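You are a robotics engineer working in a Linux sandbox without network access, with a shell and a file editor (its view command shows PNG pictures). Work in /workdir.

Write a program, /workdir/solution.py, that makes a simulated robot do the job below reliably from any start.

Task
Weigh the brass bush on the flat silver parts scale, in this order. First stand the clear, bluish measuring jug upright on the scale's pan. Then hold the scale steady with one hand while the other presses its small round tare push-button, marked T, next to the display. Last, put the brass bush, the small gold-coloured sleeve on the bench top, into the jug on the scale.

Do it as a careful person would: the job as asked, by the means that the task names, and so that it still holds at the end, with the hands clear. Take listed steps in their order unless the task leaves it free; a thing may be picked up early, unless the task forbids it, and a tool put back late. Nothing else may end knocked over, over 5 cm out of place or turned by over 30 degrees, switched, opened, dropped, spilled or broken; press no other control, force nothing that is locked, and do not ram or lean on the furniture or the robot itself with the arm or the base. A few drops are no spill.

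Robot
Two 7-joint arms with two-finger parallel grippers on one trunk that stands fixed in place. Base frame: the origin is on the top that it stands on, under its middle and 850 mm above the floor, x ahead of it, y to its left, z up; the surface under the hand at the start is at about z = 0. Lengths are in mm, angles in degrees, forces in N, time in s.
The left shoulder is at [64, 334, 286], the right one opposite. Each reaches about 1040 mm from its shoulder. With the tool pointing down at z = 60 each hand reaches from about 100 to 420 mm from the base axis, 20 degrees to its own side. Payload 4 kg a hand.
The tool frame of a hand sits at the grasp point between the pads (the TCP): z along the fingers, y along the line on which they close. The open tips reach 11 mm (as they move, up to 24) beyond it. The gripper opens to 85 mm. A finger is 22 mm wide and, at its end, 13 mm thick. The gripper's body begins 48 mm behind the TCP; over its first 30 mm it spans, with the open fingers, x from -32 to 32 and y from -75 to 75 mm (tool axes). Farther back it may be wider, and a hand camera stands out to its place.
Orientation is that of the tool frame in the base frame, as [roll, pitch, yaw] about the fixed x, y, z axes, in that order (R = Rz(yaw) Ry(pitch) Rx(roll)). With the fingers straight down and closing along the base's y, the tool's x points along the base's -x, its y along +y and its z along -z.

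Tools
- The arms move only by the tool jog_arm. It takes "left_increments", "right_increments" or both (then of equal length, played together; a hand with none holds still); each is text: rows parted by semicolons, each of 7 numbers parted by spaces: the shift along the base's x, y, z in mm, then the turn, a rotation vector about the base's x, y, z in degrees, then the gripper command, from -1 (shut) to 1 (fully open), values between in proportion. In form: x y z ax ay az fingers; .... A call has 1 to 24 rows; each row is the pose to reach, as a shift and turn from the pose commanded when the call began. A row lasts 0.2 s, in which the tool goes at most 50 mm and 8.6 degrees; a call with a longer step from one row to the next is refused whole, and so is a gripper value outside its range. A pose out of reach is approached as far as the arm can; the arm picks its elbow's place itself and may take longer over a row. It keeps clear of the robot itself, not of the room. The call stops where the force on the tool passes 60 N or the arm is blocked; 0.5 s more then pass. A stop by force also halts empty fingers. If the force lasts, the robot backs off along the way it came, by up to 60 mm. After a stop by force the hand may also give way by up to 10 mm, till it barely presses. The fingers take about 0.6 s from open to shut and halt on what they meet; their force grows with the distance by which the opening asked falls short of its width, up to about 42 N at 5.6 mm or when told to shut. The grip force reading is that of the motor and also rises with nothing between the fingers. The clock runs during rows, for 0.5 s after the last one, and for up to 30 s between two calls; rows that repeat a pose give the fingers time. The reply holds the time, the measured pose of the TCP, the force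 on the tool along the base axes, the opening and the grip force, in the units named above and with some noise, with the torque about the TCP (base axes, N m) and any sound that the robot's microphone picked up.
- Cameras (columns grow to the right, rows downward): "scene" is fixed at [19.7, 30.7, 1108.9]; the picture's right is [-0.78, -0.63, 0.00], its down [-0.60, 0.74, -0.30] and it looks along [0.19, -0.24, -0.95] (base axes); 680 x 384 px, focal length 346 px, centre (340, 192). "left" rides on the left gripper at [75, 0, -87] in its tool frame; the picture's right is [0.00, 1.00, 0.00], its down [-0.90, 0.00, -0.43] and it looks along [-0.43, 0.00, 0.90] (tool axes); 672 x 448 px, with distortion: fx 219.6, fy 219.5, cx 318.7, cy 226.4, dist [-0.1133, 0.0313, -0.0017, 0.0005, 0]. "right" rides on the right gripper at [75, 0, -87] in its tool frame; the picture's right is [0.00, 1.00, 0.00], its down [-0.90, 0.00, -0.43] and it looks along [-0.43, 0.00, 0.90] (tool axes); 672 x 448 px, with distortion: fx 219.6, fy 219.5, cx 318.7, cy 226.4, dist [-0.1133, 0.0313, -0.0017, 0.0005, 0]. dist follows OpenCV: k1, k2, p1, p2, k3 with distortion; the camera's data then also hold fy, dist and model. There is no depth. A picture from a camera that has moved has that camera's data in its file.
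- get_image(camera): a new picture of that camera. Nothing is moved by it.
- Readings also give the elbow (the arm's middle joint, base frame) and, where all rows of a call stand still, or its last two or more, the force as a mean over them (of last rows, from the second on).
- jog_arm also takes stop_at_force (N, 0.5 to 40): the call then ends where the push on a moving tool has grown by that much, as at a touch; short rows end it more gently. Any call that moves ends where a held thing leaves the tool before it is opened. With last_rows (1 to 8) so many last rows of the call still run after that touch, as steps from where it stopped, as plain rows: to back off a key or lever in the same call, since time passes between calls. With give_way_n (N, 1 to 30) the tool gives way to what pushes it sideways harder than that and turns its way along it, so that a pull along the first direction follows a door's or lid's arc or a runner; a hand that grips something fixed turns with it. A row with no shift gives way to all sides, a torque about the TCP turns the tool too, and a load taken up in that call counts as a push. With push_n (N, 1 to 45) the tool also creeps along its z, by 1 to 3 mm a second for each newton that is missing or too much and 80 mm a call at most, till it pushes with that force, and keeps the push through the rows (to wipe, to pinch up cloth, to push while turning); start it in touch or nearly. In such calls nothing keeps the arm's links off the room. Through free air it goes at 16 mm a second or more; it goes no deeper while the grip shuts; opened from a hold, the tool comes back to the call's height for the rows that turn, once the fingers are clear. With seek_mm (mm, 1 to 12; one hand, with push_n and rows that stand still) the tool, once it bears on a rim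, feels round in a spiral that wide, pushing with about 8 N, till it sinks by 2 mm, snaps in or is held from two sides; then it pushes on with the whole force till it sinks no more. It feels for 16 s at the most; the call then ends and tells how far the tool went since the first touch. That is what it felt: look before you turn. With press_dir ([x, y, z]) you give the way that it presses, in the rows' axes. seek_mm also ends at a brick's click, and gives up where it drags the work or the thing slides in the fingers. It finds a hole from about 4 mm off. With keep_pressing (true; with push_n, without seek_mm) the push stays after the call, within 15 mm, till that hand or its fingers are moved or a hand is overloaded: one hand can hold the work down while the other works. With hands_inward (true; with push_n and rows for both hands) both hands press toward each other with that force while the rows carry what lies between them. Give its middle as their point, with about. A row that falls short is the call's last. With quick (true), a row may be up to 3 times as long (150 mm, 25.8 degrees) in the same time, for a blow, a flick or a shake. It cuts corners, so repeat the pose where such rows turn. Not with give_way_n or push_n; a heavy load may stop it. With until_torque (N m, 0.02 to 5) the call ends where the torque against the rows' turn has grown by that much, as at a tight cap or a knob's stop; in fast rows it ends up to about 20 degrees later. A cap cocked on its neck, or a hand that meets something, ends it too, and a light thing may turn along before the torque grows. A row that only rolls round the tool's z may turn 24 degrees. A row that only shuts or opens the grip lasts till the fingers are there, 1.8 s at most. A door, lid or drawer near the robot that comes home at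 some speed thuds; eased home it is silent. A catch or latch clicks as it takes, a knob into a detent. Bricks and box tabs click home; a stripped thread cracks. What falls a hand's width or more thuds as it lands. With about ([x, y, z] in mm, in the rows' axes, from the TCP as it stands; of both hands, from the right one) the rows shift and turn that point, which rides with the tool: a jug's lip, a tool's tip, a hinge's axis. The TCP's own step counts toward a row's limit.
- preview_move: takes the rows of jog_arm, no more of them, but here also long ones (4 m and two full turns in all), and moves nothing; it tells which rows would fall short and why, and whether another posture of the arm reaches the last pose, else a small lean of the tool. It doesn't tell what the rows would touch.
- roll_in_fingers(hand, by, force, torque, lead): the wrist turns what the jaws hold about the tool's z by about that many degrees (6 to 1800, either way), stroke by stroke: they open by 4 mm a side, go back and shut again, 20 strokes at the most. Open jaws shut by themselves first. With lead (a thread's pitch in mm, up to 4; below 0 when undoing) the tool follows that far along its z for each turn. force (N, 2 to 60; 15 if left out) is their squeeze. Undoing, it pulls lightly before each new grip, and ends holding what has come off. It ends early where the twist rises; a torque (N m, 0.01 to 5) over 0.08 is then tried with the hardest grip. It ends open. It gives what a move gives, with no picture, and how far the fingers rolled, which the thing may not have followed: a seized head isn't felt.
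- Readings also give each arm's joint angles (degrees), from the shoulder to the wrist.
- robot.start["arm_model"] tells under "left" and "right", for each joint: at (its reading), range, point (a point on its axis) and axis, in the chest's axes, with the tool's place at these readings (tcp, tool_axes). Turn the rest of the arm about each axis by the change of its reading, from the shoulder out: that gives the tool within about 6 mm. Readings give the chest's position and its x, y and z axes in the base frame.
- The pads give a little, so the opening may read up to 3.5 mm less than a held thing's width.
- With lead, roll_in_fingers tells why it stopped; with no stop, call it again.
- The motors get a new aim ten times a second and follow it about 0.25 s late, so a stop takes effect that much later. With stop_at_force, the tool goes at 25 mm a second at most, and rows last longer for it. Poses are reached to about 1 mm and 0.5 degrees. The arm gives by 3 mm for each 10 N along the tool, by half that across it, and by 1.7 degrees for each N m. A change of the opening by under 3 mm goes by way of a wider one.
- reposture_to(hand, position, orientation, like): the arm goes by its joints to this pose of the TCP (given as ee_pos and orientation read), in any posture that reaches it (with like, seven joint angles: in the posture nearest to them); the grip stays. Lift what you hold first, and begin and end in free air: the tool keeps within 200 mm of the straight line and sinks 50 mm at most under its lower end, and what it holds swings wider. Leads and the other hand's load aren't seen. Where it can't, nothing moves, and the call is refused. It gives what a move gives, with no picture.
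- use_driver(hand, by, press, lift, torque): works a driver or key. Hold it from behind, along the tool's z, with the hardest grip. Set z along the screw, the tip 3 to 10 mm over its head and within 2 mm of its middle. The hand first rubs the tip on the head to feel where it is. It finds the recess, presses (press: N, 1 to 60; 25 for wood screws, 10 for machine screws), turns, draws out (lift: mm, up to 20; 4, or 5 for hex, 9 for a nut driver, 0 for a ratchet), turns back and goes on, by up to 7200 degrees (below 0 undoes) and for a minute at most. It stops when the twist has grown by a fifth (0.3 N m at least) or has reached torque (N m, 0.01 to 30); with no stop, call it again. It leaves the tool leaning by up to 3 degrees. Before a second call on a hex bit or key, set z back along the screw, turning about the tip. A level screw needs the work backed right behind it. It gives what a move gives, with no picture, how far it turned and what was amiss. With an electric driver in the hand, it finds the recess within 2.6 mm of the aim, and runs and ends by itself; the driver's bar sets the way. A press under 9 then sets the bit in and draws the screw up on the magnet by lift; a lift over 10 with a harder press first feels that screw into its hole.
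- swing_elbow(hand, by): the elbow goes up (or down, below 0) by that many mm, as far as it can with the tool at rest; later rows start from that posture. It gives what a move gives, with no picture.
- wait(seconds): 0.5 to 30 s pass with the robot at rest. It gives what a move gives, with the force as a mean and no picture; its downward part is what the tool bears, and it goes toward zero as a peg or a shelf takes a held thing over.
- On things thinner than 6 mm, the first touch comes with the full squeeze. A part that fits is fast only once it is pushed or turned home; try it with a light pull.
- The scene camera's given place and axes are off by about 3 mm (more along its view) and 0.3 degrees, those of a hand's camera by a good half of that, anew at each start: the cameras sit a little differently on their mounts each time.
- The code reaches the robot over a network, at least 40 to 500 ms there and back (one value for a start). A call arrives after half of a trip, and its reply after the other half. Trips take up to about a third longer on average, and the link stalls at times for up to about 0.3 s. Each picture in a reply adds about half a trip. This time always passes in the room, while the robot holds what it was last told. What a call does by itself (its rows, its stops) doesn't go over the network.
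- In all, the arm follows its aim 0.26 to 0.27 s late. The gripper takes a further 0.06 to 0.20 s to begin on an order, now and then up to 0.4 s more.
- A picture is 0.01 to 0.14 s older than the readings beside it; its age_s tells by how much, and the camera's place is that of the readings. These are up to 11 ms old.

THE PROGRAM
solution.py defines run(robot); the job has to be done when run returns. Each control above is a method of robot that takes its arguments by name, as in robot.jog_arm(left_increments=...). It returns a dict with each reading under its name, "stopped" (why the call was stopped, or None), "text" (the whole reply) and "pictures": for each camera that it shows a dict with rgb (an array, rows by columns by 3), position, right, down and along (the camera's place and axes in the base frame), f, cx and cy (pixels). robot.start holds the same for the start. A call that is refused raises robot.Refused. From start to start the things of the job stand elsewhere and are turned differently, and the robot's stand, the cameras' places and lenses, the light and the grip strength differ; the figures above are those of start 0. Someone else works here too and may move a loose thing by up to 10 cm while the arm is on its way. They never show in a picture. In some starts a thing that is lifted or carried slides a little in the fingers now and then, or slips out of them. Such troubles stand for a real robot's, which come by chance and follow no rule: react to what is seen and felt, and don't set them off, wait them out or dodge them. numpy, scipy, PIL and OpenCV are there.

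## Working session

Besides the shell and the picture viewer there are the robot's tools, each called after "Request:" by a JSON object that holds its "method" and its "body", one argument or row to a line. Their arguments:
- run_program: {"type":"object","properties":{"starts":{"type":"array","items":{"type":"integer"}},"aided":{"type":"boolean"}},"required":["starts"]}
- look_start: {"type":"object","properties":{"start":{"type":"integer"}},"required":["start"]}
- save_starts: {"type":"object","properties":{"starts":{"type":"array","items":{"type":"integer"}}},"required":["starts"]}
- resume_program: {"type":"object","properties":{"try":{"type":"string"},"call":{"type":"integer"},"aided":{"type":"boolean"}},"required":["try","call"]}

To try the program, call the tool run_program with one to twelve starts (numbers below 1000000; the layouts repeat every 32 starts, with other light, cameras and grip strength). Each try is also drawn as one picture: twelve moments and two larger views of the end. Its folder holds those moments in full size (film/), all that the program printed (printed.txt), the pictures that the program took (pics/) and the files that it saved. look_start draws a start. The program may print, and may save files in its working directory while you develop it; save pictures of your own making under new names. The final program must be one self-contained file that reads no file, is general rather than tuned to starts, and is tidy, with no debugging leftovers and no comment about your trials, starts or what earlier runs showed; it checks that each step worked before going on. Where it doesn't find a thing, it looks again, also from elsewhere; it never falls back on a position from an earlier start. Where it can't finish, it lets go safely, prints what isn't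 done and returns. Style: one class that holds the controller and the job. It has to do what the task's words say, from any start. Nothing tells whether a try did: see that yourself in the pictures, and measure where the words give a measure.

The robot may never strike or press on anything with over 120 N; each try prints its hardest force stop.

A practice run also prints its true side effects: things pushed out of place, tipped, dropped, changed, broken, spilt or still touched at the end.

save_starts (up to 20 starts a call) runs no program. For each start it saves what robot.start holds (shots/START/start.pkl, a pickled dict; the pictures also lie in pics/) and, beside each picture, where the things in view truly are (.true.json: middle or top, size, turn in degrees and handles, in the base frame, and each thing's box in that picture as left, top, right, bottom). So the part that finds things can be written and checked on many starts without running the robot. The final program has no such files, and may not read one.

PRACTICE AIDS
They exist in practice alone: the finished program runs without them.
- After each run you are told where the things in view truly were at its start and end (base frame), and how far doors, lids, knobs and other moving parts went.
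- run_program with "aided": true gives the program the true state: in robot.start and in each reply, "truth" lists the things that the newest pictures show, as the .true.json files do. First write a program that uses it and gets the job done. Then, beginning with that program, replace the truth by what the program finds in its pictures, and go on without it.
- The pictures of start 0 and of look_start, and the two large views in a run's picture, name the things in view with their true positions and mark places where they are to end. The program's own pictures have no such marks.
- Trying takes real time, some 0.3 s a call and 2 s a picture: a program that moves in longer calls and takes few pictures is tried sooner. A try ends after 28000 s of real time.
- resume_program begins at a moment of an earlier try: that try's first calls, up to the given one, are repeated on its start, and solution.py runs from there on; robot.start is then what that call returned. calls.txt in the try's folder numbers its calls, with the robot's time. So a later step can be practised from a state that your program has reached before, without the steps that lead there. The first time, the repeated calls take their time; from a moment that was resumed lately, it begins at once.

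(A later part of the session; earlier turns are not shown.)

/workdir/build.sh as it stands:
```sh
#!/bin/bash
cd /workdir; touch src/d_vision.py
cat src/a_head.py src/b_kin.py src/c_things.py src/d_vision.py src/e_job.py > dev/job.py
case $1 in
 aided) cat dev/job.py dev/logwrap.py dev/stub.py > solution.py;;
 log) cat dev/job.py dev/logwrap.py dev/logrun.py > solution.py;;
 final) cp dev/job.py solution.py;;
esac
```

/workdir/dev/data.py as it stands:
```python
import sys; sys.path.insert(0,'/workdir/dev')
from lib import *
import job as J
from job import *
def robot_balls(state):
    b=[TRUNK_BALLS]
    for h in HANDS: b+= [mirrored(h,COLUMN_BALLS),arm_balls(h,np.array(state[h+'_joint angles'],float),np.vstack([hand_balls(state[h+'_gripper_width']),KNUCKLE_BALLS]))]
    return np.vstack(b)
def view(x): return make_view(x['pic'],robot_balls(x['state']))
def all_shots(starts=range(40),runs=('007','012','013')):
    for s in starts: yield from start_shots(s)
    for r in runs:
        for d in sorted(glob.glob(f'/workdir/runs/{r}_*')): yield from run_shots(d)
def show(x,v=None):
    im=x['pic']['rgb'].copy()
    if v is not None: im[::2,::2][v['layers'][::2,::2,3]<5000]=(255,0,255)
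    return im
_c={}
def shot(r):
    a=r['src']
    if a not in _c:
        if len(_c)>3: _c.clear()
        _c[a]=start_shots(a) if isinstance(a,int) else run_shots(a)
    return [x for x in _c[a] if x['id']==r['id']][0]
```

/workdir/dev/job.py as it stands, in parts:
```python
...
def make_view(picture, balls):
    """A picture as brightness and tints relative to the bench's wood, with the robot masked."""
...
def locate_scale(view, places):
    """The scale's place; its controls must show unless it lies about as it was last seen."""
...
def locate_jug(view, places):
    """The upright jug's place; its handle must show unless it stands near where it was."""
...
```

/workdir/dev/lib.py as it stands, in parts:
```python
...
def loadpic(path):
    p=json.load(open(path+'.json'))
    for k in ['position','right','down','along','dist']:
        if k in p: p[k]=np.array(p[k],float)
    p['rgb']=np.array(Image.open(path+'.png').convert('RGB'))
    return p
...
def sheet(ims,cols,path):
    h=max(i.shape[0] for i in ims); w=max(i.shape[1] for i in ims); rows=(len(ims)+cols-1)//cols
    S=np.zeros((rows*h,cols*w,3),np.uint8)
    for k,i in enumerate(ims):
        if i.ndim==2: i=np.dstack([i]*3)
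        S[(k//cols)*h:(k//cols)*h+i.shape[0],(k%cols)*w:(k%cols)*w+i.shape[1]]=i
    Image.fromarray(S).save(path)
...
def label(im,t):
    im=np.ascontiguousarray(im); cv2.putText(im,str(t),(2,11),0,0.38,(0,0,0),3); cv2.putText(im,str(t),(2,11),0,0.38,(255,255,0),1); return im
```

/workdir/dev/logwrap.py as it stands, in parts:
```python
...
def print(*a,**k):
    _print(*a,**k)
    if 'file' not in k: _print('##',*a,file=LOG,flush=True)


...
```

View /workdir/dev/a.png

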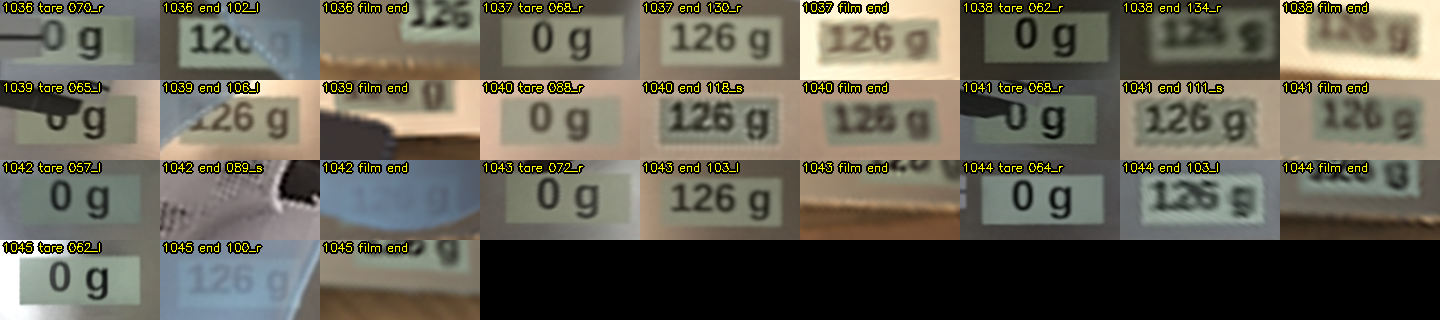

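```bash
cd /workdir/dev && export OMP_NUM_THREADS=1 OPENBLAS_NUM_THREADS=1 && python3 disp2.py 025 1046:287,-504,81 1047:236,-9,-79 1048:194,116,-114 1049:179,-570,89 1050:260,-99,127 1051:283,-165,106 1052:414,275,-179 1053:290,-148,99 1054:205,-145,-76 1055:217,-121,78; cat ../runs/025_start1047/calls.txt | tr '\n' ';'; ls ../runs/025_start1047/pics/*.png | xargs -n1 basename | tr '\n' ' '; cat logwrap.py logrun.py
```

```text
1 0.1 s get_image;2 0.4 s get_image;3 0.7 s get_image;4 6.0 s jog_arm;5 9.4 s reposture_to;6 12.5 s reposture_to;7 14.7 s reposture_to;8 17.0 s reposture_to;9 18.7 s reposture_to;10 18.8 s get_image;11 21.1 s jog_arm;12 21.2 s get_image;13 24.8 s jog_arm;14 24.9 s get_image;15 27.5 s jog_arm;16 29.1 s jog_arm;17 31.3 s reposture_to;18 33.1 s reposture_to;19 33.2 s get_image;20 35.1 s jog_arm;21 38.3 s jog_arm;22 38.4 s get_image;23 40.7 s jog_arm;24 42.3 s jog_arm;25 42.4 s get_image;26 42.7 s get_image;27 42.9 s get_image;28 50.3 s jog_arm;29 51.7 s jog_arm;30 53.9 s reposture_to;31 58.1 s reposture_to;32 60.9 s reposture_to;33 63.1 s reposture_to;34 65.3 s reposture_to;35 65.4 s get_image;36 68.0 s jog_arm;37 70.7 s jog_arm;38 72.9 s jog_arm;39 73.0 s get_image;40 75.5 s jog_arm;41 76.4 s jog_arm;42 77.6 s jog_arm;43 78.4 s jog_arm;44 78.5 s get_image;45 78.8 s get_image;46 79.0 s get_image;47 87.3 s reposture_to;48 89.2 s reposture_to;49 91.2 s reposture_to;50 93.2 s reposture_to;51 96.2 s reposture_to;52 98.4 s reposture_to;53 107.1 s reposture_to;54 109.2 s reposture_to;55 109.3 s get_image;56 111.7 s jog_arm;57 114.5 s jog_arm;58 116.7 s jog_arm;59 116.8 s get_image;60 119.2 s jog_arm;61 120.0 s jog_arm;62 121.2 s jog_arm;63 122.1 s jog_arm;64 122.2 s get_image;65 122.5 s get_image;66 122.7 s get_image;67 128.0 s jog_arm;68 130.3 s reposture_to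;69 132.8 s reposture_to;70 135.3 s reposture_to;71 138.5 s reposture_to;72 141.3 s reposture_to;73 143.1 s reposture_to;74 143.2 s get_image;75 145.4 s jog_arm;76 145.5 s get_image;77 149.1 s jog_arm;78 149.2 s get_image;79 151.5 s jog_arm;80 152.8 s jog_arm;81 154.2 s reposture_to;82 155.2 s reposture_to;83 155.3 s get_image;84 157.0 s jog_arm;85 161.0 s jog_arm;86 161.1 s get_image;87 163.2 s jog_arm;88 164.9 s jog_arm;89 165.0 s get_image;90 165.2 s get_image;91 165.5 s get_image;92 172.5 s jog_arm;93 174.6 s reposture_to;94 177.3 s reposture_to;95 180.1 s reposture_to;96 182.5 s reposture_to;97 184.9 s reposture_to;98 186.9 s reposture_to;99 187.1 s get_image;100 189.5 s jog_arm;101 192.2 s jog_arm;102 194.5 s jog_arm;103 194.6 s get_image;104 197.2 s jog_arm;105 200.8 s jog_arm;106 202.6 s jog_arm;107 205.2 s wait;108 207.0 s jog_arm;109 208.1 s jog_arm;110 209.3 s jog_arm;111 209.4 s get_image;112 209.7 s get_image;113 210.0 s get_image;114 210.2 s get_image;115 215.6 s jog_arm;116 218.5 s reposture_to;117 220.8 s reposture_to;118 222.8 s reposture_to;119 225.2 s reposture_to;120 227.0 s reposture_to;121 230.9 s reposture_to;122 233.4 s reposture_to;123 233.5 s get_image;124 235.6 s jog_arm;125 235.7 s get_image;126 238.4 s jog_arm;127 238.6 s get_image;128 240.8 s jog_arm;129 242.2 s jog_arm;130 245.7 s reposture_to;131 247.3 s reposture_to;132 248.6 s reposture_to;133 250.2 s reposture_to;134 250.3 s get_image;135 251.8 s jog_arm;136 256.6 s jog_arm;137 257.6 s jog_arm;138 258.9 s jog_arm;139 261.1 s jog_arm;140 261.2 s get_image;141 261.5 s get_image;142 261.7 s get_image;143 268.0 s reposture_to;144 269.8 s reposture_to;145 272.4 s reposture_to;146 275.1 s reposture_to;000_left.png 000_right.png 000_scene.png 001_scene.png 002_left.png 003_right.png 013_left.png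 015_left.png 018_left.png 024_left.png 028_left.png 031_scene.png 032_left.png 033_right.png 044_right.png 049_left.png 055_scene.png 056_left.png 057_right.png 070_right.png 075_left.png 081_scene.png 082_left.png 083_right.png 093_left.png 095_left.png 098_left.png 103_left.png 107_left.png 110_scene.png 111_left.png 112_right.png 122_right.png 126_left.png 136_left.png 137_scene.png 138_left.png 139_right.png 150_right.png 152_right.png 154_right.png 162_right.png 169_scene.png 170_left.png 171_right.png 

LOG=open('log.txt','w')
def log(*a): print(*a,file=LOG,flush=True)
_print=print
def print(*a,**k):
    _print(*a,**k)
    if 'file' not in k: _print('##',*a,file=LOG,flush=True)


class LogRobot:
    """Dev only: logs every call, keeps the truth."""
    def __init__(s,robot):
        s.r=robot; s.start=robot.start; s.Refused=robot.Refused; s.T={}; s.n=0; s.shots=[]; s.upd(robot.start,'start'); s.state=robot.start
    def upd(s,r,tag):
        t=r.get('truth'); s.seen=set()
        if t:
            for x in (t['things'] if isinstance(t,dict) else t):
                n=x['name']; s.seen.add(n)
                if n in('measuring jug','parts scale','brass bush') and n in s.T and (np.abs(np.subtract(x['centre'],s.T[n]['centre'])).max()>2 or x['tilt']!=s.T[n]['tilt']): log('      truth',n,x['centre'],x['yaw'],x['tilt'])
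                if n in('measuring jug','parts scale','brass bush') and n in s.T and np.abs(np.subtract(x['centre'],s.T[n]['centre']))[:2].max()>12 and x['centre'][2]==s.T[n]['centre'][2] and x['foot_top_z'][0]<20: print(s.n,'MOVED',n,s.T[n]['centre'],x['centre'],x['yaw']-s.T[n]['yaw'])
                s.T[n]=x
    def __getattr__(s,name):
        f=getattr(s.r,name)
        def call(**kw):
            import time
            s.n+=1; t0=time.process_time()
            try: r=f(**kw)
            except s.Refused as e:
                log(s.n,name,'REFUSED',str(e)[:300],kw); raise
            h=kw.get('hand') or ('left' if 'left_increments' in kw else 'right' if 'right_increments' in kw else None)
            extra={k:v for k,v in r.items() if not k.startswith(('left_','right_','chest','stopped')) and k not in('text','t','truth','pictures','taken') and 'allow a turn' not in k}
            I=lambda v:'['+' '.join('%d'%round(a) for a in v)+']'
            if name=='get_image': log(s.n,'pic',kw['camera'])
            elif h:
                dq=' dq=%d'%np.abs(np.subtract(kw['like'],r[h+'_joint angles'])).max() if 'like' in kw else ''
                log(s.n,'t%.0f'%r['t'],name[:3],h[0],I(r[h+'_ee_pos']),'q',I(r[h+'_joint angles'])+dq,'F',I(r[h+'_contact_force']),'w',r[h+'_gripper_width'],('STOP '+r['stopped'][:90] if 'as much as was asked' not in r['stopped'] else 'touch') if r['stopped'] else '',extra or '')
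            else: log(s.n,name,extra or '')
            if name!='get_image' and name!='preview_move': s.state=r
            s.upd(r,name)
            if r.get('heard') and 'click' not in r['heard']: print(s.n,'heard',r['heard'])
            if name=='get_image':
                s.shots.append(dict(n=s.n,camera=kw['camera'],pic=r['pictures'][kw['camera']],state={k:v for k,v in s.state.items() if k.startswith(('left_','right_'))},truth={k:s.T[k] for k in ('measuring jug','jug','parts scale','brass bush') if k in s.T},seen=sorted(s.seen),tag=getattr(s,'tag',None) if 'tag' in s.__dict__ else None))
            return r
        return call
    def save(s):
        import pickle
        for x in s.shots:
            if 'rgb' in x['pic']: x['pic']=dict(x['pic']); x['pic']['png']=cv2.imencode('.png',x['pic'].pop('rgb'))[1]
        pickle.dump(s.shots,open('shots.pkl','wb'))


class Logged(BushWeigher):
    def spot(s,names,cameras):
        s.robot.tag='+'.join(names); r=super().spot(names,cameras)
        log('   spot',list(names),list(cameras),r,{n:s.places[n].round().astype(int).tolist() for n in names if n in s.places},'lost',sorted(s.lost)); return r
    def display_is_zero(s):
        s.robot.tag='display0'; return super().display_is_zero()
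    def lookouts(s,points):
        for h in super().lookouts(points): print('lookout',h,s.robot.tag); yield h
    def hold_scale(s,hand,pose):
        y=within_thing(s.places['scale'],pose[:3])[1]
        if y>0: print('rear hold')
        super().hold_scale(hand,pose)

_rd=read_display
def read_display(view,scale):
    r=_rd(view,scale); log('   display',r); return r

def run(robot):
    r=LogRobot(robot); w=Logged(r)
    try:
        w.run(); r.tag='end'
        r.get_image(camera='scene')
    finally:
        r.save(); np.savez_compressed('clutter.npz',empty=w.empty,filled=w.filled)
```

View /workdir/dev/a.png

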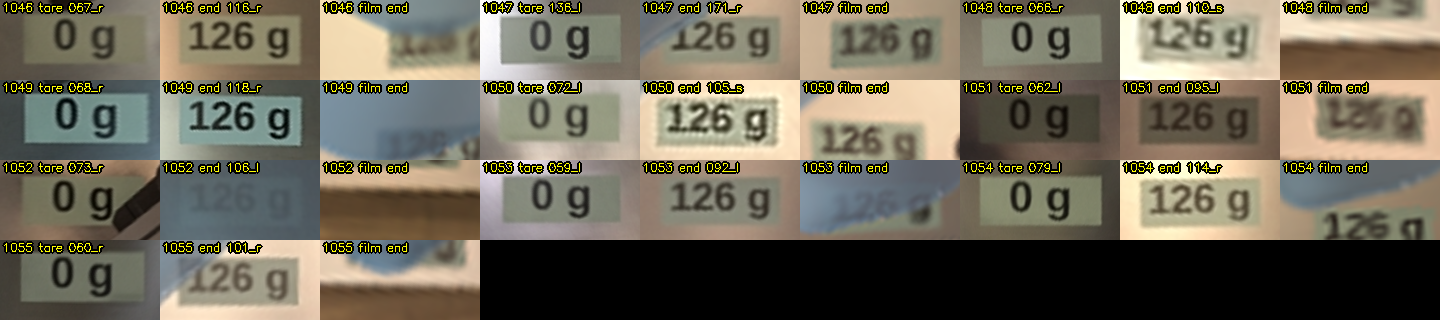

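View /workdir/runs/025_start1047/film.png

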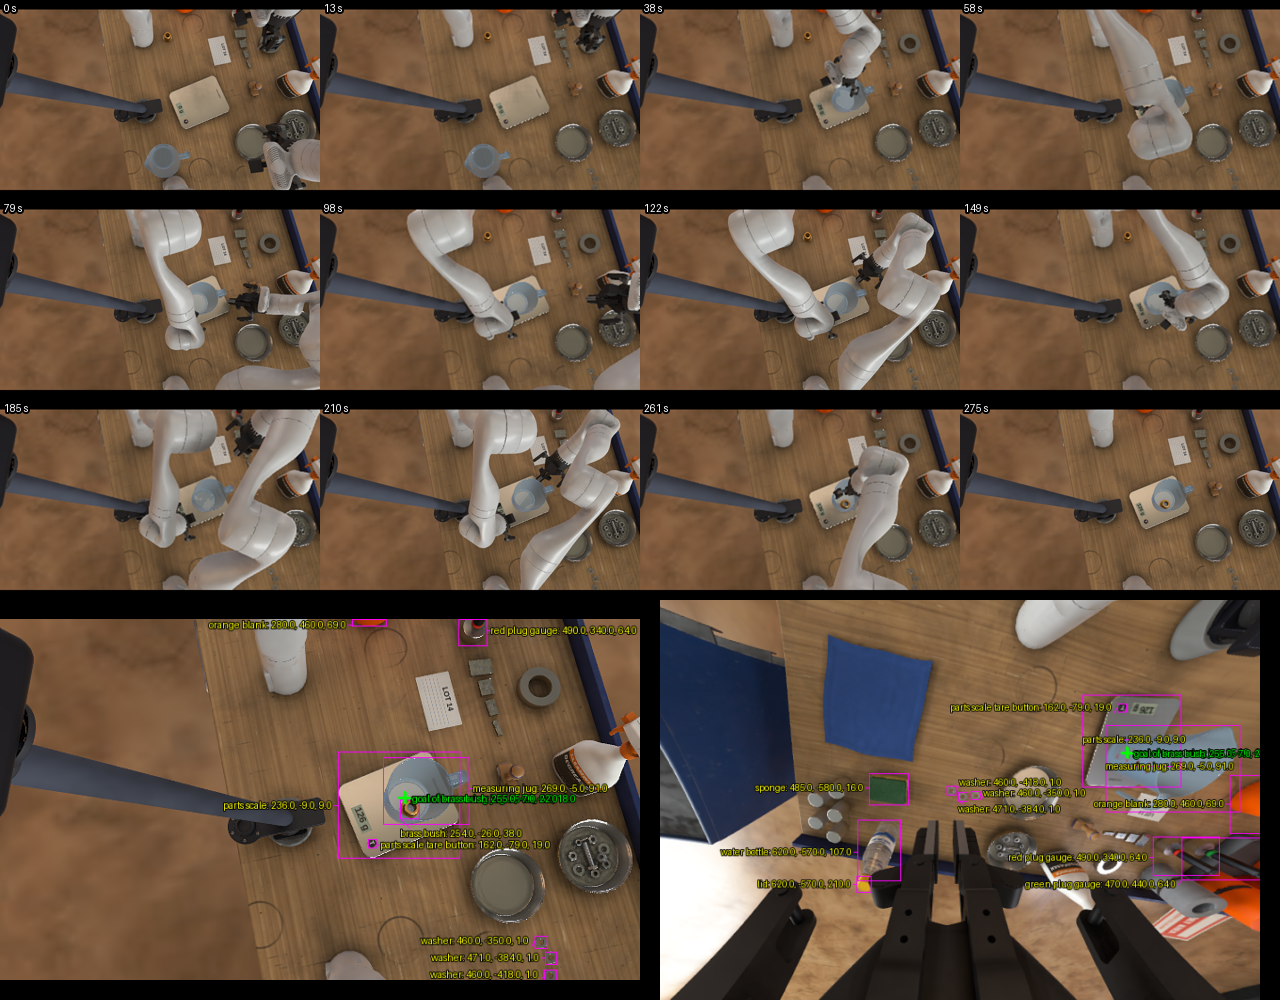

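```bash
cd /workdir && ./build.sh log
```

```text
(no output)
```

Request:
{"method": "run_program", "body": {
  "starts": [1047],
  "aided": true
}}

```text
start 1047: the program ran to its end; ended at 208 s after 111 calls; force stops 0; side effects: none; picture: runs/026_start1047/film.png
truly, at the start (base frame, mm): measuring jug middle [53.0, -205.0, 73.0], turned 0.0 degrees; parts scale pan top [254.0, -6.0, 18.0], turned -79.0 degrees; parts scale middle [236.0, -9.0, 9.0], turned -79.0 degrees; parts scale tare button middle [162.0, -79.0, 19.0], slid to -0.0 (shut 0.0, open 2.0); brass bush middle [166.0, 306.0, 16.0], turned 36.0 degrees; jug top [38.0, -205.0, 4.0], turned 0.0 degrees; spray degreaser trigger middle [607.0, 14.0, 225.0], turned to -0.0 degrees (shut 0.0, open 20.0); rubber stamp middle [480.0, 0.0, 39.0], turned -90.0 degrees; inspection card middle [380.0, 200.0, 1.0], turned -90.0 degrees; steel parts dish middle [410.0, -220.0, 21.0], turned -90.0 degrees; spray degreaser middle [620.0, -20.0, 135.0], turned -70.0 degrees; ten millimetre gauge block middle [490.0, 111.0, 5.0], turned -83.0 degrees; twenty millimetre gauge block middle [490.0, 159.0, 5.0], turned -87.0 degrees
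truly, at the end (base frame, mm): measuring jug middle [273.0, -4.0, 91.0], turned 9.0 degrees; parts scale pan top [252.0, -6.0, 18.0], turned -80.0 degrees; parts scale middle [235.0, -9.0, 9.0], turned -80.0 degrees; parts scale tare button middle [160.0, -78.0, 19.0], slid to -0.0 (shut 0.0, open 2.0); brass bush middle [254.0, -11.0, 38.0], turned -15.0 degrees; jug top [258.0, -6.0, 22.0], turned 9.0 degrees; orange blank middle [280.0, 460.0, 69.0], turned 30.0 degrees; lid middle [620.0, -570.0, 210.0], turned -90.0 degrees; green plug gauge middle [470.0, 440.0, 64.0], turned -90.0 degrees; red plug gauge middle [490.0, 340.0, 64.0], turned -90.0 degrees; washer middle [460.0, -418.0, 1.0], turned -90.0 degrees; washer middle [471.0, -384.0, 1.0], turned -90.0 degrees; sponge middle [485.0, -580.0, 16.0]; orange blank middle [280.0, 720.0, 69.0], turned 70.0 degrees; washer middle [460.0, -350.0, 1.0], turned -90.0 degrees; water bottle middle [620.0, -570.0, 107.0], turned -90.0 degrees
truly, parts that move: parts scale tare button slides from 0 (shut) to 2 (open) mm: -0 at the start, -0 to 1.6 on the way, -0 at the end; spray degreaser trigger turns from 0 (shut) to 20 (open) degrees: -0 at the start, -0 to -0 on the way, -0 at the end; left bench drawer slides from 0 (shut) to 380 (open) mm: 0 at the start, 0 to 0 on the way, 0 at the end
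rear hold
Setback: the scale is not held.
rear hold
Setback: the bush slipped out of the right hand.
Done.
```

```bash
cd /workdir && sed -n 28,100p runs/026_start1047/log.txt | cut -c1-190; python3 - <<'E'
import sys; sys.path.insert(0,'dev')
from lib import *
d='runs/025_start1047/pics/'
sheet([label(loadpic(d+n)['rgb'],n) for n in ('044_right','049_left','070_right','075_left','082_left','126_left')],2,'dev/b.png')
E
```

```text
20 t36 jog l [244 49 185] q [57 10 2 120 -3 45 117] F [0 -1 -2] w 5.0  
21 t40 jog l [244 49 152] q [56 14 2 124 -4 38 117] F [0 0 1] w 5.0 touch 
      truth measuring jug [269.0, -4.0, 91.0] 10.0 0
22 pic left
   spot ['scale'] ['left'] True {'scale': [238, -11, 0, 280]} lost []
23 t42 jog l [245 49 152] q [56 14 2 123 -4 38 117] F [0 0 0] w 34.9  
24 t44 jog l [246 48 224] q [56 7 1 116 -2 53 116] F [0 -1 -1] w 34.9  
25 pic scene
26 pic left
27 pic right
   spot ['scale', 'jug', 'bush'] ['scene', 'left', 'right'] True {'scale': [238, -10, 0, 280], 'jug': [256, -8, 18, 12], 'bush': [167, 304, 0, 0]} lost []
28 t52 jog l [245 49 224] q [56 7 1 116 -2 53 116] F [0 0 0] w 0.0  
29 t54 jog r [345 -462 397] q [1 -1 26 91 0 90 144] F [-1 -1 -1] w 0.0  
30 t56 rep l [245 49 330] q [55 1 0 102 -2 73 115] dq=1 F [0 1 0] w 0.0  
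31 t60 rep l [165 -76 329] q [83 22 -2 77 12 91 49] dq=0 F [0 0 0] w 0.0  
32 t63 rep l [166 -76 79] q [82 39 -3 101 17 52 37] dq=2 F [0 0 0] w 0.0  
33 t65 rep r [380 -63 327] q [24 28 2 74 -24 100 133] dq=0 F [0 1 0] w 0.0  
34 t68 rep r [363 -46 75] q [18 53 -4 88 -29 74 149] dq=4 F [0 0 -1] w 0.0  
35 pic right
   spot ['scale'] ['right'] True {'scale': [242, -6, 0, 281]} lost []
## rear hold
36 t70 jog r [367 -40 54] q [19 56 -4 87 -29 73 150] F [0 0 -1] w 0.0  
37 t74 jog r [370 -40 38] q [19 57 -4 86 -29 71 151] F [1 0 0] w 0.0 touch 
38 t76 jog r [372 -40 35] q [19 58 -4 86 -29 71 151] F [5 1 8] w 0.0  
## Setback: the scale is not held.
39 t77 jog r [369 -40 70] q [18 54 -5 87 -29 74 149] F [0 0 0] w 0.0  
40 t78 jog r [369 -40 75] q [18 53 -5 87 -28 74 148] F [0 0 0] w 0.0  
41 pic scene
42 pic left
43 pic right
   spot ['scale', 'jug', 'bush'] ['scene', 'left', 'right'] True {'scale': [239, -6, 0, 281], 'jug': [257, -6, 18, 12], 'bush': [172, 300, 0, 0]} lost []
44 t86 rep l [167 -72 79] q [81 40 0 98 10 56 27] dq=0 F [0 0 0] w 0.0  
45 t88 rep r [351 -83 329] q [26 18 -2 85 -15 89 128] dq=4 F [0 0 0] w 0.0  
46 t90 rep r [368 -82 333] q [14 24 -15 78 -16 95 125] dq=0 F [0 0 0] w 0.0  
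47 t92 rep r [365 -65 326] q [-6 41 -49 73 -9 98 115] dq=0 F [0 0 0] w 0.0  
48 t95 rep r [365 -40 75] q [0 61 -41 86 0 68 124] dq=0 F [0 0 0] w 0.0  
49 pic right
   spot ['scale'] ['right'] True {'scale': [241, -6, 0, 281]} lost []
## rear hold
50 t97 jog r [366 -40 55] q [0 64 -40 86 1 67 125] F [2 0 0] w 0.0  
51 t100 jog r [368 -40 40] q [0 65 -40 86 1 65 125] F [1 0 1] w 0.0 touch 
52 t103 jog r [370 -40 36] q [0 66 -40 85 2 65 126] F [3 1 9] w 0.0  
53 pic left
   spot ['scale'] ['left'] True {'scale': [236, -10, 0, 280]} lost []
54 t105 jog l [162 -75 54] q [82 42 0 98 11 52 26] F [0 0 0] w 0.0  
55 t109 jog l [163 -74 45] q [82 43 0 99 11 51 26] F [1 0 2] w 0.0 touch {'heard': 'click'}
56 t111 jog l [162 -75 54] q [82 42 0 98 11 52 26] F [0 -1 0] w 0.0  
57 wait 
58 t115 jog r [368 -41 37] q [0 65 -40 86 2 65 125] F [3 1 0] w 0.0  
59 t116 jog l [162 -76 81] q [81 40 -1 98 10 56 26] F [0 1 -1] w 0.0  
60 t118 jog r [368 -41 75] q [-1 62 -42 86 0 68 124] F [0 0 0] w 0.0  
61 pic left
   display True
62 pic scene
63 pic left
64 pic right
   spot ['scale', 'jug', 'bush'] ['scene', 'left', 'right'] True {'scale': [238, -7, 0, 280], 'jug': [256, -7, 18, 12], 'bush': [171, 300, 0, 0]} lost []
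65 t125 jog r [368 -41 75] q [-1 62 -42 86 0 68 124] F [0 0 0] w 62.7  
66 t128 rep l [162 -76 329] q [79 24 -4 74 10 95 32] dq=2 F [-1 0 1] w 0.0  
67 t131 rep l [393 174 369] q [29 12 0 82 4 92 29] dq=2 F [-1 0 0] w 0.0  
68 t134 rep l [345 462 397] q [-14 0 10 90 0 90 26] dq=10 F [0 0 0] w 0.0  
69 t136 rep r [384 -59 322] q [-4 44 -49 69 -8 99 114] dq=1 F [0 0 0] w 62.7  
70 t142 rep r [334 120 350] q [33 40 -21 52 -18 99 13] dq=0 F [0 0 0] w 62.7  
71 t148 rep r [189 282 311] q [72 48 2 33 -13 99 -89] dq=0 F [0 -1 0] w 62.7  
72 t151 rep r [170 300 91] q [74 56 0 58 -14 67 -83] dq=0 F [0 0 0] w 62.7  
73 pic right
   spot ['bush'] ['right'] True {'bush': [165, 305, 0, 0]} lost []
74 t153 jog r [166 304 70] q [75 58 1 58 -14 65 -84] F [0 0 2] w 62.7  
75 pic right
   spot ['bush'] ['right'] True {'bush': [165, 305, 0, 0]} lost []
76 t155 jog r [165 306 30] q [75 61 1 59 -14 61 -83] F [-1 0 0] w 62.7  
77 pic right
   spot ['bush'] ['right'] True {'bush': [165, 305, 0, 0]} lost []
```

View /workdir/dev/b.png

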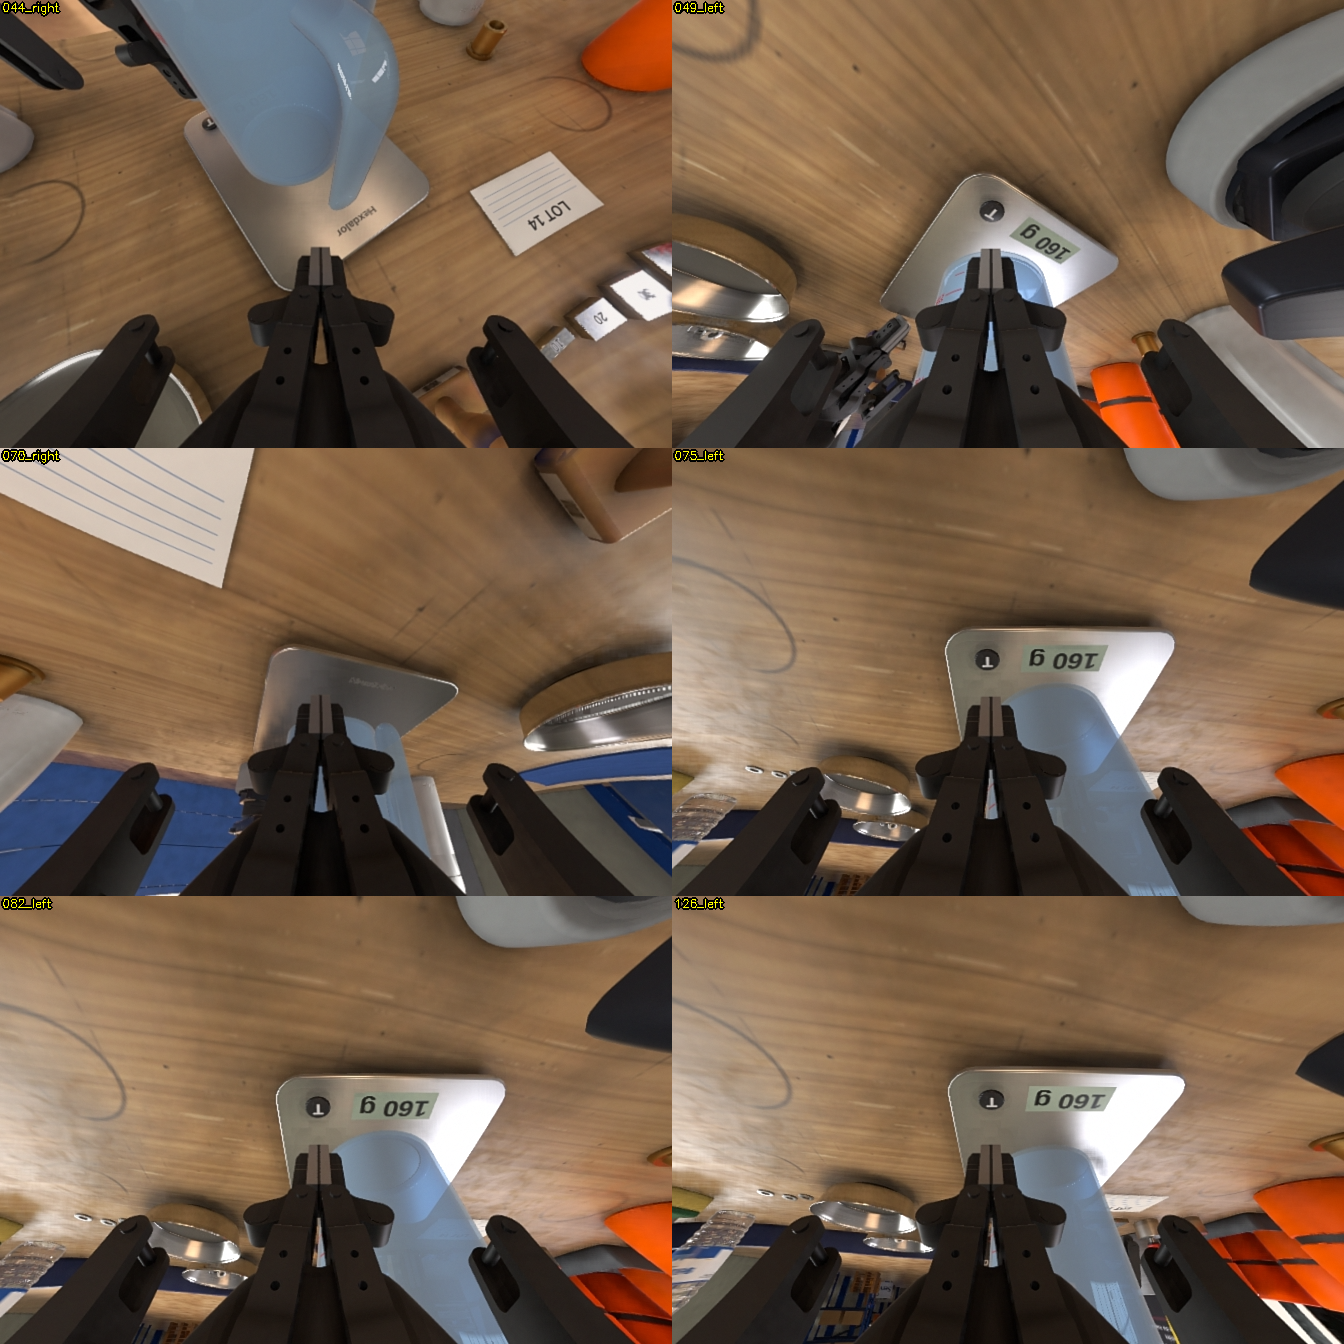

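```bash
cd /workdir/dev && export OMP_NUM_THREADS=1 OPENBLAS_NUM_THREADS=1 && python3 - <<'E'
from data import *
d='/workdir/runs/025_start1047/pics/'
far=np.array([[0,0,-5000,1.]])
S=np.array([236,-9,0,-79.])
P={'scale':S,'jug':np.array([254,-6,18,10.])}
names=('013_left','018_left','024_left','028_left','031_scene','032_left','044_right','055_scene','057_right','070_right','081_scene','093_left')
for n in names:
    pic=loadpic(d+n); v=make_view(pic,far)
    j=locate_jug(v,P if n>'02' else {'scale':S,'jug':np.array([38,-205,0,0.])}); s=locate_scale(v,P)
    print(n,pic['position'].round(),'jug',None if j is None else j.round(),'scale',None if s is None else s.round())
sheet([label(loadpic(d+n)['rgb'],n) for n in ('013_left','018_left','024_left','028_left','031_scene','032_left')],2,'/workdir/dev/b.png')
E
sed -n 1,30p ../runs/026_start1047/log.txt | cut -c1-170
```

```text
013_left [ -33. -141.  294.] jug [  37. -205.    0.    3.] scale None
018_left [ -39. -143.  221.] jug [  38. -206.    0.    6.] scale None
024_left [168.  41. 272.] jug None scale [238. -10.   0. 280.]
028_left [168.  40. 246.] jug None scale [238. -10.   0. -80.]
031_scene [  44. -129. 1066.] jug [255. -12.  18.   6.] scale [239. -15.   0. -80.]
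032_left [169.  39. 311.] jug [253.  -8.  18.  -3.] scale [238. -10.   0. -80.]
044_right [368. -48. 190.] jug [257.  -5.  18.   3.] scale [236.  -8.   0. 280.]
055_scene [  44. -129. 1066.] jug None scale [240. -14.   0. -80.]
057_right [366. -46. 189.] jug [258.  -5.  18. -18.] scale [236.  -8.   0. 281.]
070_right [425. 110. 126.] jug None scale None
081_scene [  44. -129. 1066.] jug None scale [239. -14.   0. -80.]
093_left [ 200. -113.  313.] jug [224. -12.  18.   6.] scale [238. -10.   0. -80.]
1 pic scene
2 pic left
3 pic right
   spot ['scale', 'jug', 'bush'] ['scene', 'left', 'right'] True {'scale': [238, -10, 0, 281], 'jug': [43, -204, 0, 0], 'bush': [167, 303, 0, 0]} lost []
4 t6 jog l [362 104 424] q [34 9 -3 75 0 96 143] F [0 -1 0] w 48.3  
5 t10 rep r [347 -326 424] q [30 -6 24 90 4 94 144] dq=1 F [0 0 0] w 85.2  
6 t13 rep r [345 -462 397] q [1 -1 26 91 0 90 144] dq=26 F [0 0 -1] w 85.2  
7 t15 rep l [246 -58 372] q [60 15 -6 77 2 86 114] dq=4 F [-1 0 0] w 48.3  
8 t18 rep l [43 -147 317] q [92 20 0 80 0 76 88] dq=0 F [0 0 0] w 48.3  
9 t19 rep l [44 -147 207] q [91 25 -2 94 1 57 87] dq=1 F [1 0 -1] w 48.3  
10 pic left
   spot ['jug'] ['left'] True {'jug': [38, -206, 0, 0]} lost []
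11 t22 jog l [37 -149 184] q [91 27 -2 95 2 54 86] F [-1 0 1] w 48.3  
12 pic left
   spot ['jug'] ['left'] True {'jug': [37, -206, 0, 0]} lost []
13 t26 jog l [37 -148 134] q [91 31 -2 99 2 45 85] F [0 1 0] w 48.3  
14 pic left
   spot ['jug'] ['left'] True {'jug': [39, -206, 0, 0]} lost []
15 t28 jog l [37 -148 134] q [91 31 -3 100 2 45 86] F [0 0 0] w 5.0  
16 t30 jog l [38 -148 186] q [91 27 -2 96 2 53 86] F [0 0 -2] w 5.0  
      truth measuring jug [52.0, -205.0, 126.0] -1.0 0
17 t32 rep l [141 -49 186] q [76 16 -2 112 0 48 98] dq=0 F [0 0 -1] w 5.0  
      truth measuring jug [160.0, -105.0, 125.0] 4.0 0
18 t34 rep l [245 50 185] q [57 10 2 121 -3 45 117] dq=2 F [0 0 -1] w 5.0  
      truth measuring jug [270.0, -4.0, 124.0] 10.0 0
19 pic left
   spot ['scale'] ['left'] True {'scale': [238, -10, 0, 280]} lost []
20 t36 jog l [244 49 185] q [57 10 2 120 -3 45 117] F [0 -1 -2] w 5.0  
21 t40 jog l [244 49 152] q [56 14 2 124 -4 38 117] F [0 0 1] w 5.0 touch 
      truth measuring jug [269.0, -4.0, 91.0] 10.0 0
```

View /workdir/dev/b.png

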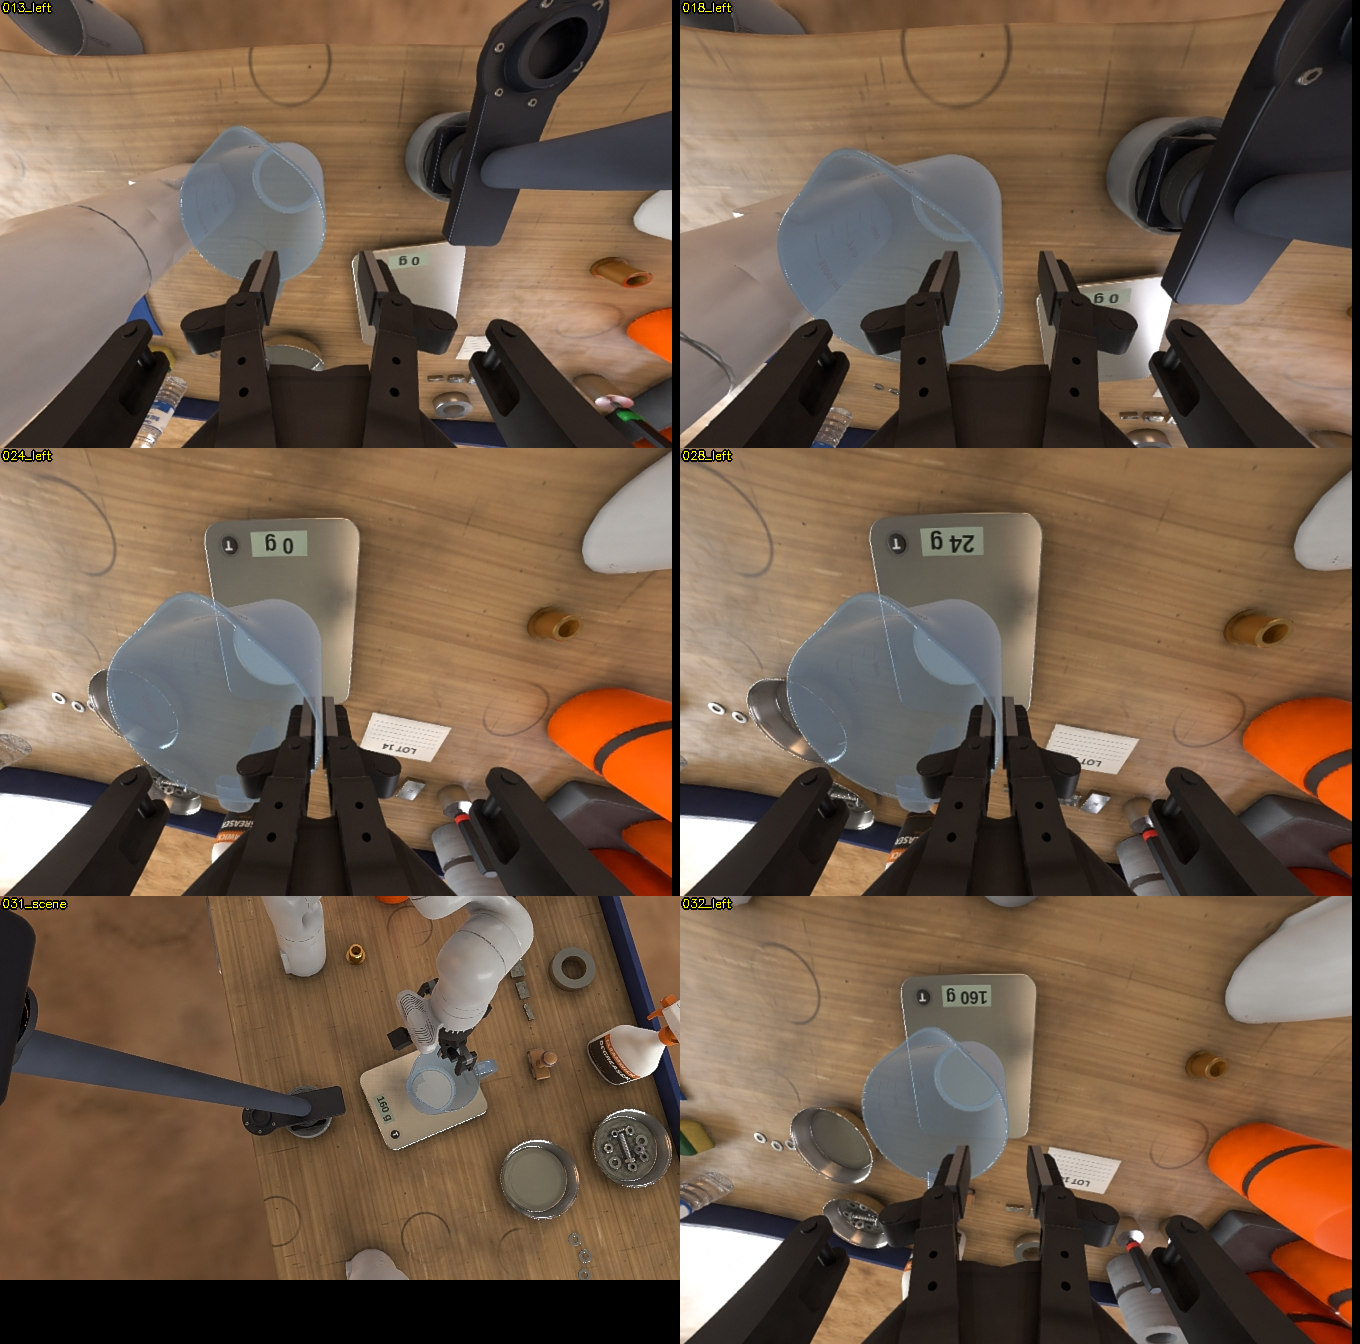

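```bash
cd /workdir && cat > solution.py <<'E'
def run(robot):
    s=robot.start
    print(s['text'][:1500])
    for h in ('left','right'): print(h,s[h+'_ee_pos'],s[h+'_orientation'],s[h+'_contact_force'],s[h+'_joint angles'])
    for c in ('scene','left','right'): robot.get_image(camera=c)
E
```

```text
(no output)
```

Request:
{"method": "resume_program", "body": {
  "try": "025_start1047",
  "call": 40
}}

```text
start 1047: the program ran to its end; ended at 75 s after 3 calls; force stops 0; side effects: scale is still touched; jug is still touched; picture: runs/027_start1047/film.png
truly, at the start (base frame, mm): measuring jug middle [53.0, -205.0, 73.0], turned 0.0 degrees; parts scale pan top [254.0, -6.0, 18.0], turned -79.0 degrees; parts scale middle [236.0, -9.0, 9.0], turned -79.0 degrees; parts scale tare button middle [162.0, -79.0, 19.0], slid to -0.0 (shut 0.0, open 2.0); brass bush middle [166.0, 306.0, 16.0], turned 36.0 degrees; jug top [38.0, -205.0, 4.0], turned 0.0 degrees; spray degreaser trigger middle [607.0, 14.0, 225.0], turned to -0.0 degrees (shut 0.0, open 20.0); rubber stamp middle [480.0, 0.0, 39.0], turned -90.0 degrees; inspection card middle [380.0, 200.0, 1.0], turned -90.0 degrees; steel parts dish middle [410.0, -220.0, 21.0], turned -90.0 degrees; spray degreaser middle [620.0, -20.0, 135.0], turned -70.0 degrees; ten millimetre gauge block middle [490.0, 111.0, 5.0], turned -83.0 degrees; twenty millimetre gauge block middle [490.0, 159.0, 5.0], turned -87.0 degrees
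truly, at the end (base frame, mm): measuring jug middle [237.0, -12.0, 90.0], turned 4.0 degrees; parts scale pan top [254.0, -6.0, 18.0], turned -79.0 degrees; parts scale middle [236.0, -9.0, 9.0], turned -79.0 degrees; parts scale tare button middle [162.0, -79.0, 19.0], slid to -0.0 (shut 0.0, open 2.0); brass bush middle [166.0, 306.0, 16.0], turned 36.0 degrees; jug top [223.0, -13.0, 22.0], turned 4.0 degrees; rubber stamp middle [480.0, 0.0, 39.0], turned -90.0 degrees; steel parts dish middle [410.0, -220.0, 21.0], turned -90.0 degrees; ten millimetre gauge block middle [490.0, 111.0, 5.0], turned -83.0 degrees; twenty millimetre gauge block middle [490.0, 159.0, 5.0], turned -87.0 degrees; inspection card middle [380.0, 200.0, 1.0], turned -90.0 degrees; nut middle [565.0, -192.0, 18.0], turned -121.0 degrees; wing nut middle [584.0, -168.0, 24.0], turned -157.0 degrees; spray degreaser middle [620.0, -20.0, 135.0], turned -70.0 degrees; washer middle [572.0, -223.0, 15.0], turned 128.0 degrees; thirty millimetre gauge block middle [490.0, 207.0, 5.0], turned -91.0 degrees
truly, parts that move: parts scale tare button slides from 0 (shut) to 2 (open) mm: -0 at the start, -0 to -0 on the way, -0 at the end; spray degreaser trigger turns from 0 (shut) to 20 (open) degrees: -0 at the start, -0 to -0 on the way, -0 at the end
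t: 74.5
left_ee_pos: [164.9, -75.8, 69.8]
left_orientation: [-180.0, 14.9, -133.8]
left_contact_force: [-0.9, -1.0, 1.4]
left_wrist_torque: [0.01, -0.02, -0.03]
left_gripper_width: 0.2
left_grip_force: 36.0
left_joint angles: [81.7, 39.4, -2.9, 101.2, 17.1, 50.6, 37.4]
left_elbow: [102.4, 67.4, 612.6]
right_ee_pos: [360.4, -43.4, 42.8]
right_orientation: [-179.9, -43.9, 154.3]
right_contact_force: [-1.1, -3.0, 10.9]
right_still pressing with: 10
right_wrist_torque: [-0.04, 0.16, 0.04]
right_gripper_width: 0.0
right_grip_force: 35.2
right_joint angles: [18.7, 56.2, -4.5, 88.5, -29.0, 70.3, 150.8]
right_elbow: [392.1, -221.8, 517.5]
left joints allow a turn about the tool's z of: [180.0, -160.0]
chest position: [0.1, 0.0, 285.7]
chest axes: [[1.0, 0.0, 0.0001], [0.0, 1.0, 0.0], [-0.0001, 0.0, 1.0]]
stopped in row 2 (left hand): the force on the tool changed by as much as was asked; the commanded pose now lies on the row's line, as far along as the tool got
left [164.9, -75.8, 69.8] [-180.0, 14.9, -133.8] [-0.9, -1.0, 1.4] [81.7, 39.4, -2.9, 101.2, 17.1, 50.6, 37.4]
right [360.4, -43.4, 42.8] [-179.9, -43.9, 154.3] [-1.1, -3.0, 10.9] [18.7, 56.2, -4.5, 88.5, -29.0, 70.3, 150.8]
```

Request:
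{"method": "resume_program", "body": {
  "try": "025_start1047",
  "call": 54
}}

```text
start 1047: the program ran to its end; ended at 108 s after 3 calls; force stops 0; side effects: none; picture: runs/028_start1047/film.png
truly, at the start (base frame, mm): measuring jug middle [53.0, -205.0, 73.0], turned 0.0 degrees; parts scale pan top [254.0, -6.0, 18.0], turned -79.0 degrees; parts scale middle [236.0, -9.0, 9.0], turned -79.0 degrees; parts scale tare button middle [162.0, -79.0, 19.0], slid to -0.0 (shut 0.0, open 2.0); brass bush middle [166.0, 306.0, 16.0], turned 36.0 degrees; jug top [38.0, -205.0, 4.0], turned 0.0 degrees; spray degreaser trigger middle [607.0, 14.0, 225.0], turned to -0.0 degrees (shut 0.0, open 20.0); rubber stamp middle [480.0, 0.0, 39.0], turned -90.0 degrees; inspection card middle [380.0, 200.0, 1.0], turned -90.0 degrees; steel parts dish middle [410.0, -220.0, 21.0], turned -90.0 degrees; spray degreaser middle [620.0, -20.0, 135.0], turned -70.0 degrees; ten millimetre gauge block middle [490.0, 111.0, 5.0], turned -83.0 degrees; twenty millimetre gauge block middle [490.0, 159.0, 5.0], turned -87.0 degrees
truly, at the end (base frame, mm): measuring jug middle [237.0, -12.0, 91.0], turned 4.0 degrees; parts scale pan top [254.0, -6.0, 18.0], turned -79.0 degrees; parts scale middle [236.0, -9.0, 9.0], turned -79.0 degrees; parts scale tare button middle [162.0, -79.0, 19.0], slid to -0.0 (shut 0.0, open 2.0); brass bush middle [166.0, 306.0, 16.0], turned 36.0 degrees; jug top [223.0, -13.0, 22.0], turned 4.0 degrees; inspection card middle [380.0, 200.0, 1.0], turned -90.0 degrees; rubber stamp middle [480.0, 0.0, 39.0], turned -90.0 degrees; thirty millimetre gauge block middle [490.0, 207.0, 5.0], turned -91.0 degrees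; fifty millimetre gauge block middle [490.0, 255.0, 5.0], turned -95.0 degrees; steel parts dish middle [410.0, -220.0, 21.0], turned -90.0 degrees; spray degreaser middle [620.0, -20.0, 135.0], turned -70.0 degrees; spray degreaser trigger middle [607.0, 14.0, 225.0], turned to -0.0 degrees (shut 0.0, open 20.0); red plug gauge middle [490.0, 340.0, 64.0], turned -90.0 degrees; wing nut middle [584.0, -168.0, 24.0], turned -157.0 degrees; nut middle [565.0, -192.0, 18.0], turned -121.0 degrees
truly, parts that move: parts scale tare button slides from 0 (shut) to 2 (open) mm: -0 at the start, -0 to -0 on the way, -0 at the end; spray degreaser trigger turns from 0 (shut) to 20 (open) degrees: -0 at the start, -0 to -0 on the way, -0 at the end
t: 107.8
left_ee_pos: [164.8, -75.4, 79.3]
left_orientation: [-180.0, 15.0, -170.3]
left_contact_force: [-0.6, -0.8, 0.6]
left_wrist_torque: [-0.02, 0.02, -0.03]
left_gripper_width: 0.2
left_grip_force: 36.0
left_joint angles: [102.1, 35.3, 22.7, 110.8, 3.6, 36.8, 84.2]
left_elbow: [12.4, 89.4, 629.6]
right_ee_pos: [332.3, 61.1, 76.7]
right_orientation: [179.9, 24.1, 27.8]
right_contact_force: [0.0, -1.0, -0.1]
right_wrist_torque: [0.01, 0.03, 0.03]
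right_gripper_width: 0.0
right_grip_force: 32.2
right_joint angles: [49.5, 52.8, 0.1, 72.3, -8.9, 77.7, -18.0]
right_elbow: [281.1, -76.8, 536.5]
chest position: [0.1, 0.0, 285.7]
chest axes: [[1.0, 0.0, 0.0], [0.0, 1.0, 0.0], [0.0, 0.0, 1.0]]
left [164.8, -75.4, 79.3] [-180.0, 15.0, -170.3] [-0.6, -0.8, 0.6] [102.1, 35.3, 22.7, 110.8, 3.6, 36.8, 84.2]
right [332.3, 61.1, 76.7] [179.9, 24.1, 27.8] [0.0, -1.0, -0.1] [49.5, 52.8, 0.1, 72.3, -8.9, 77.7, -18.0]
```

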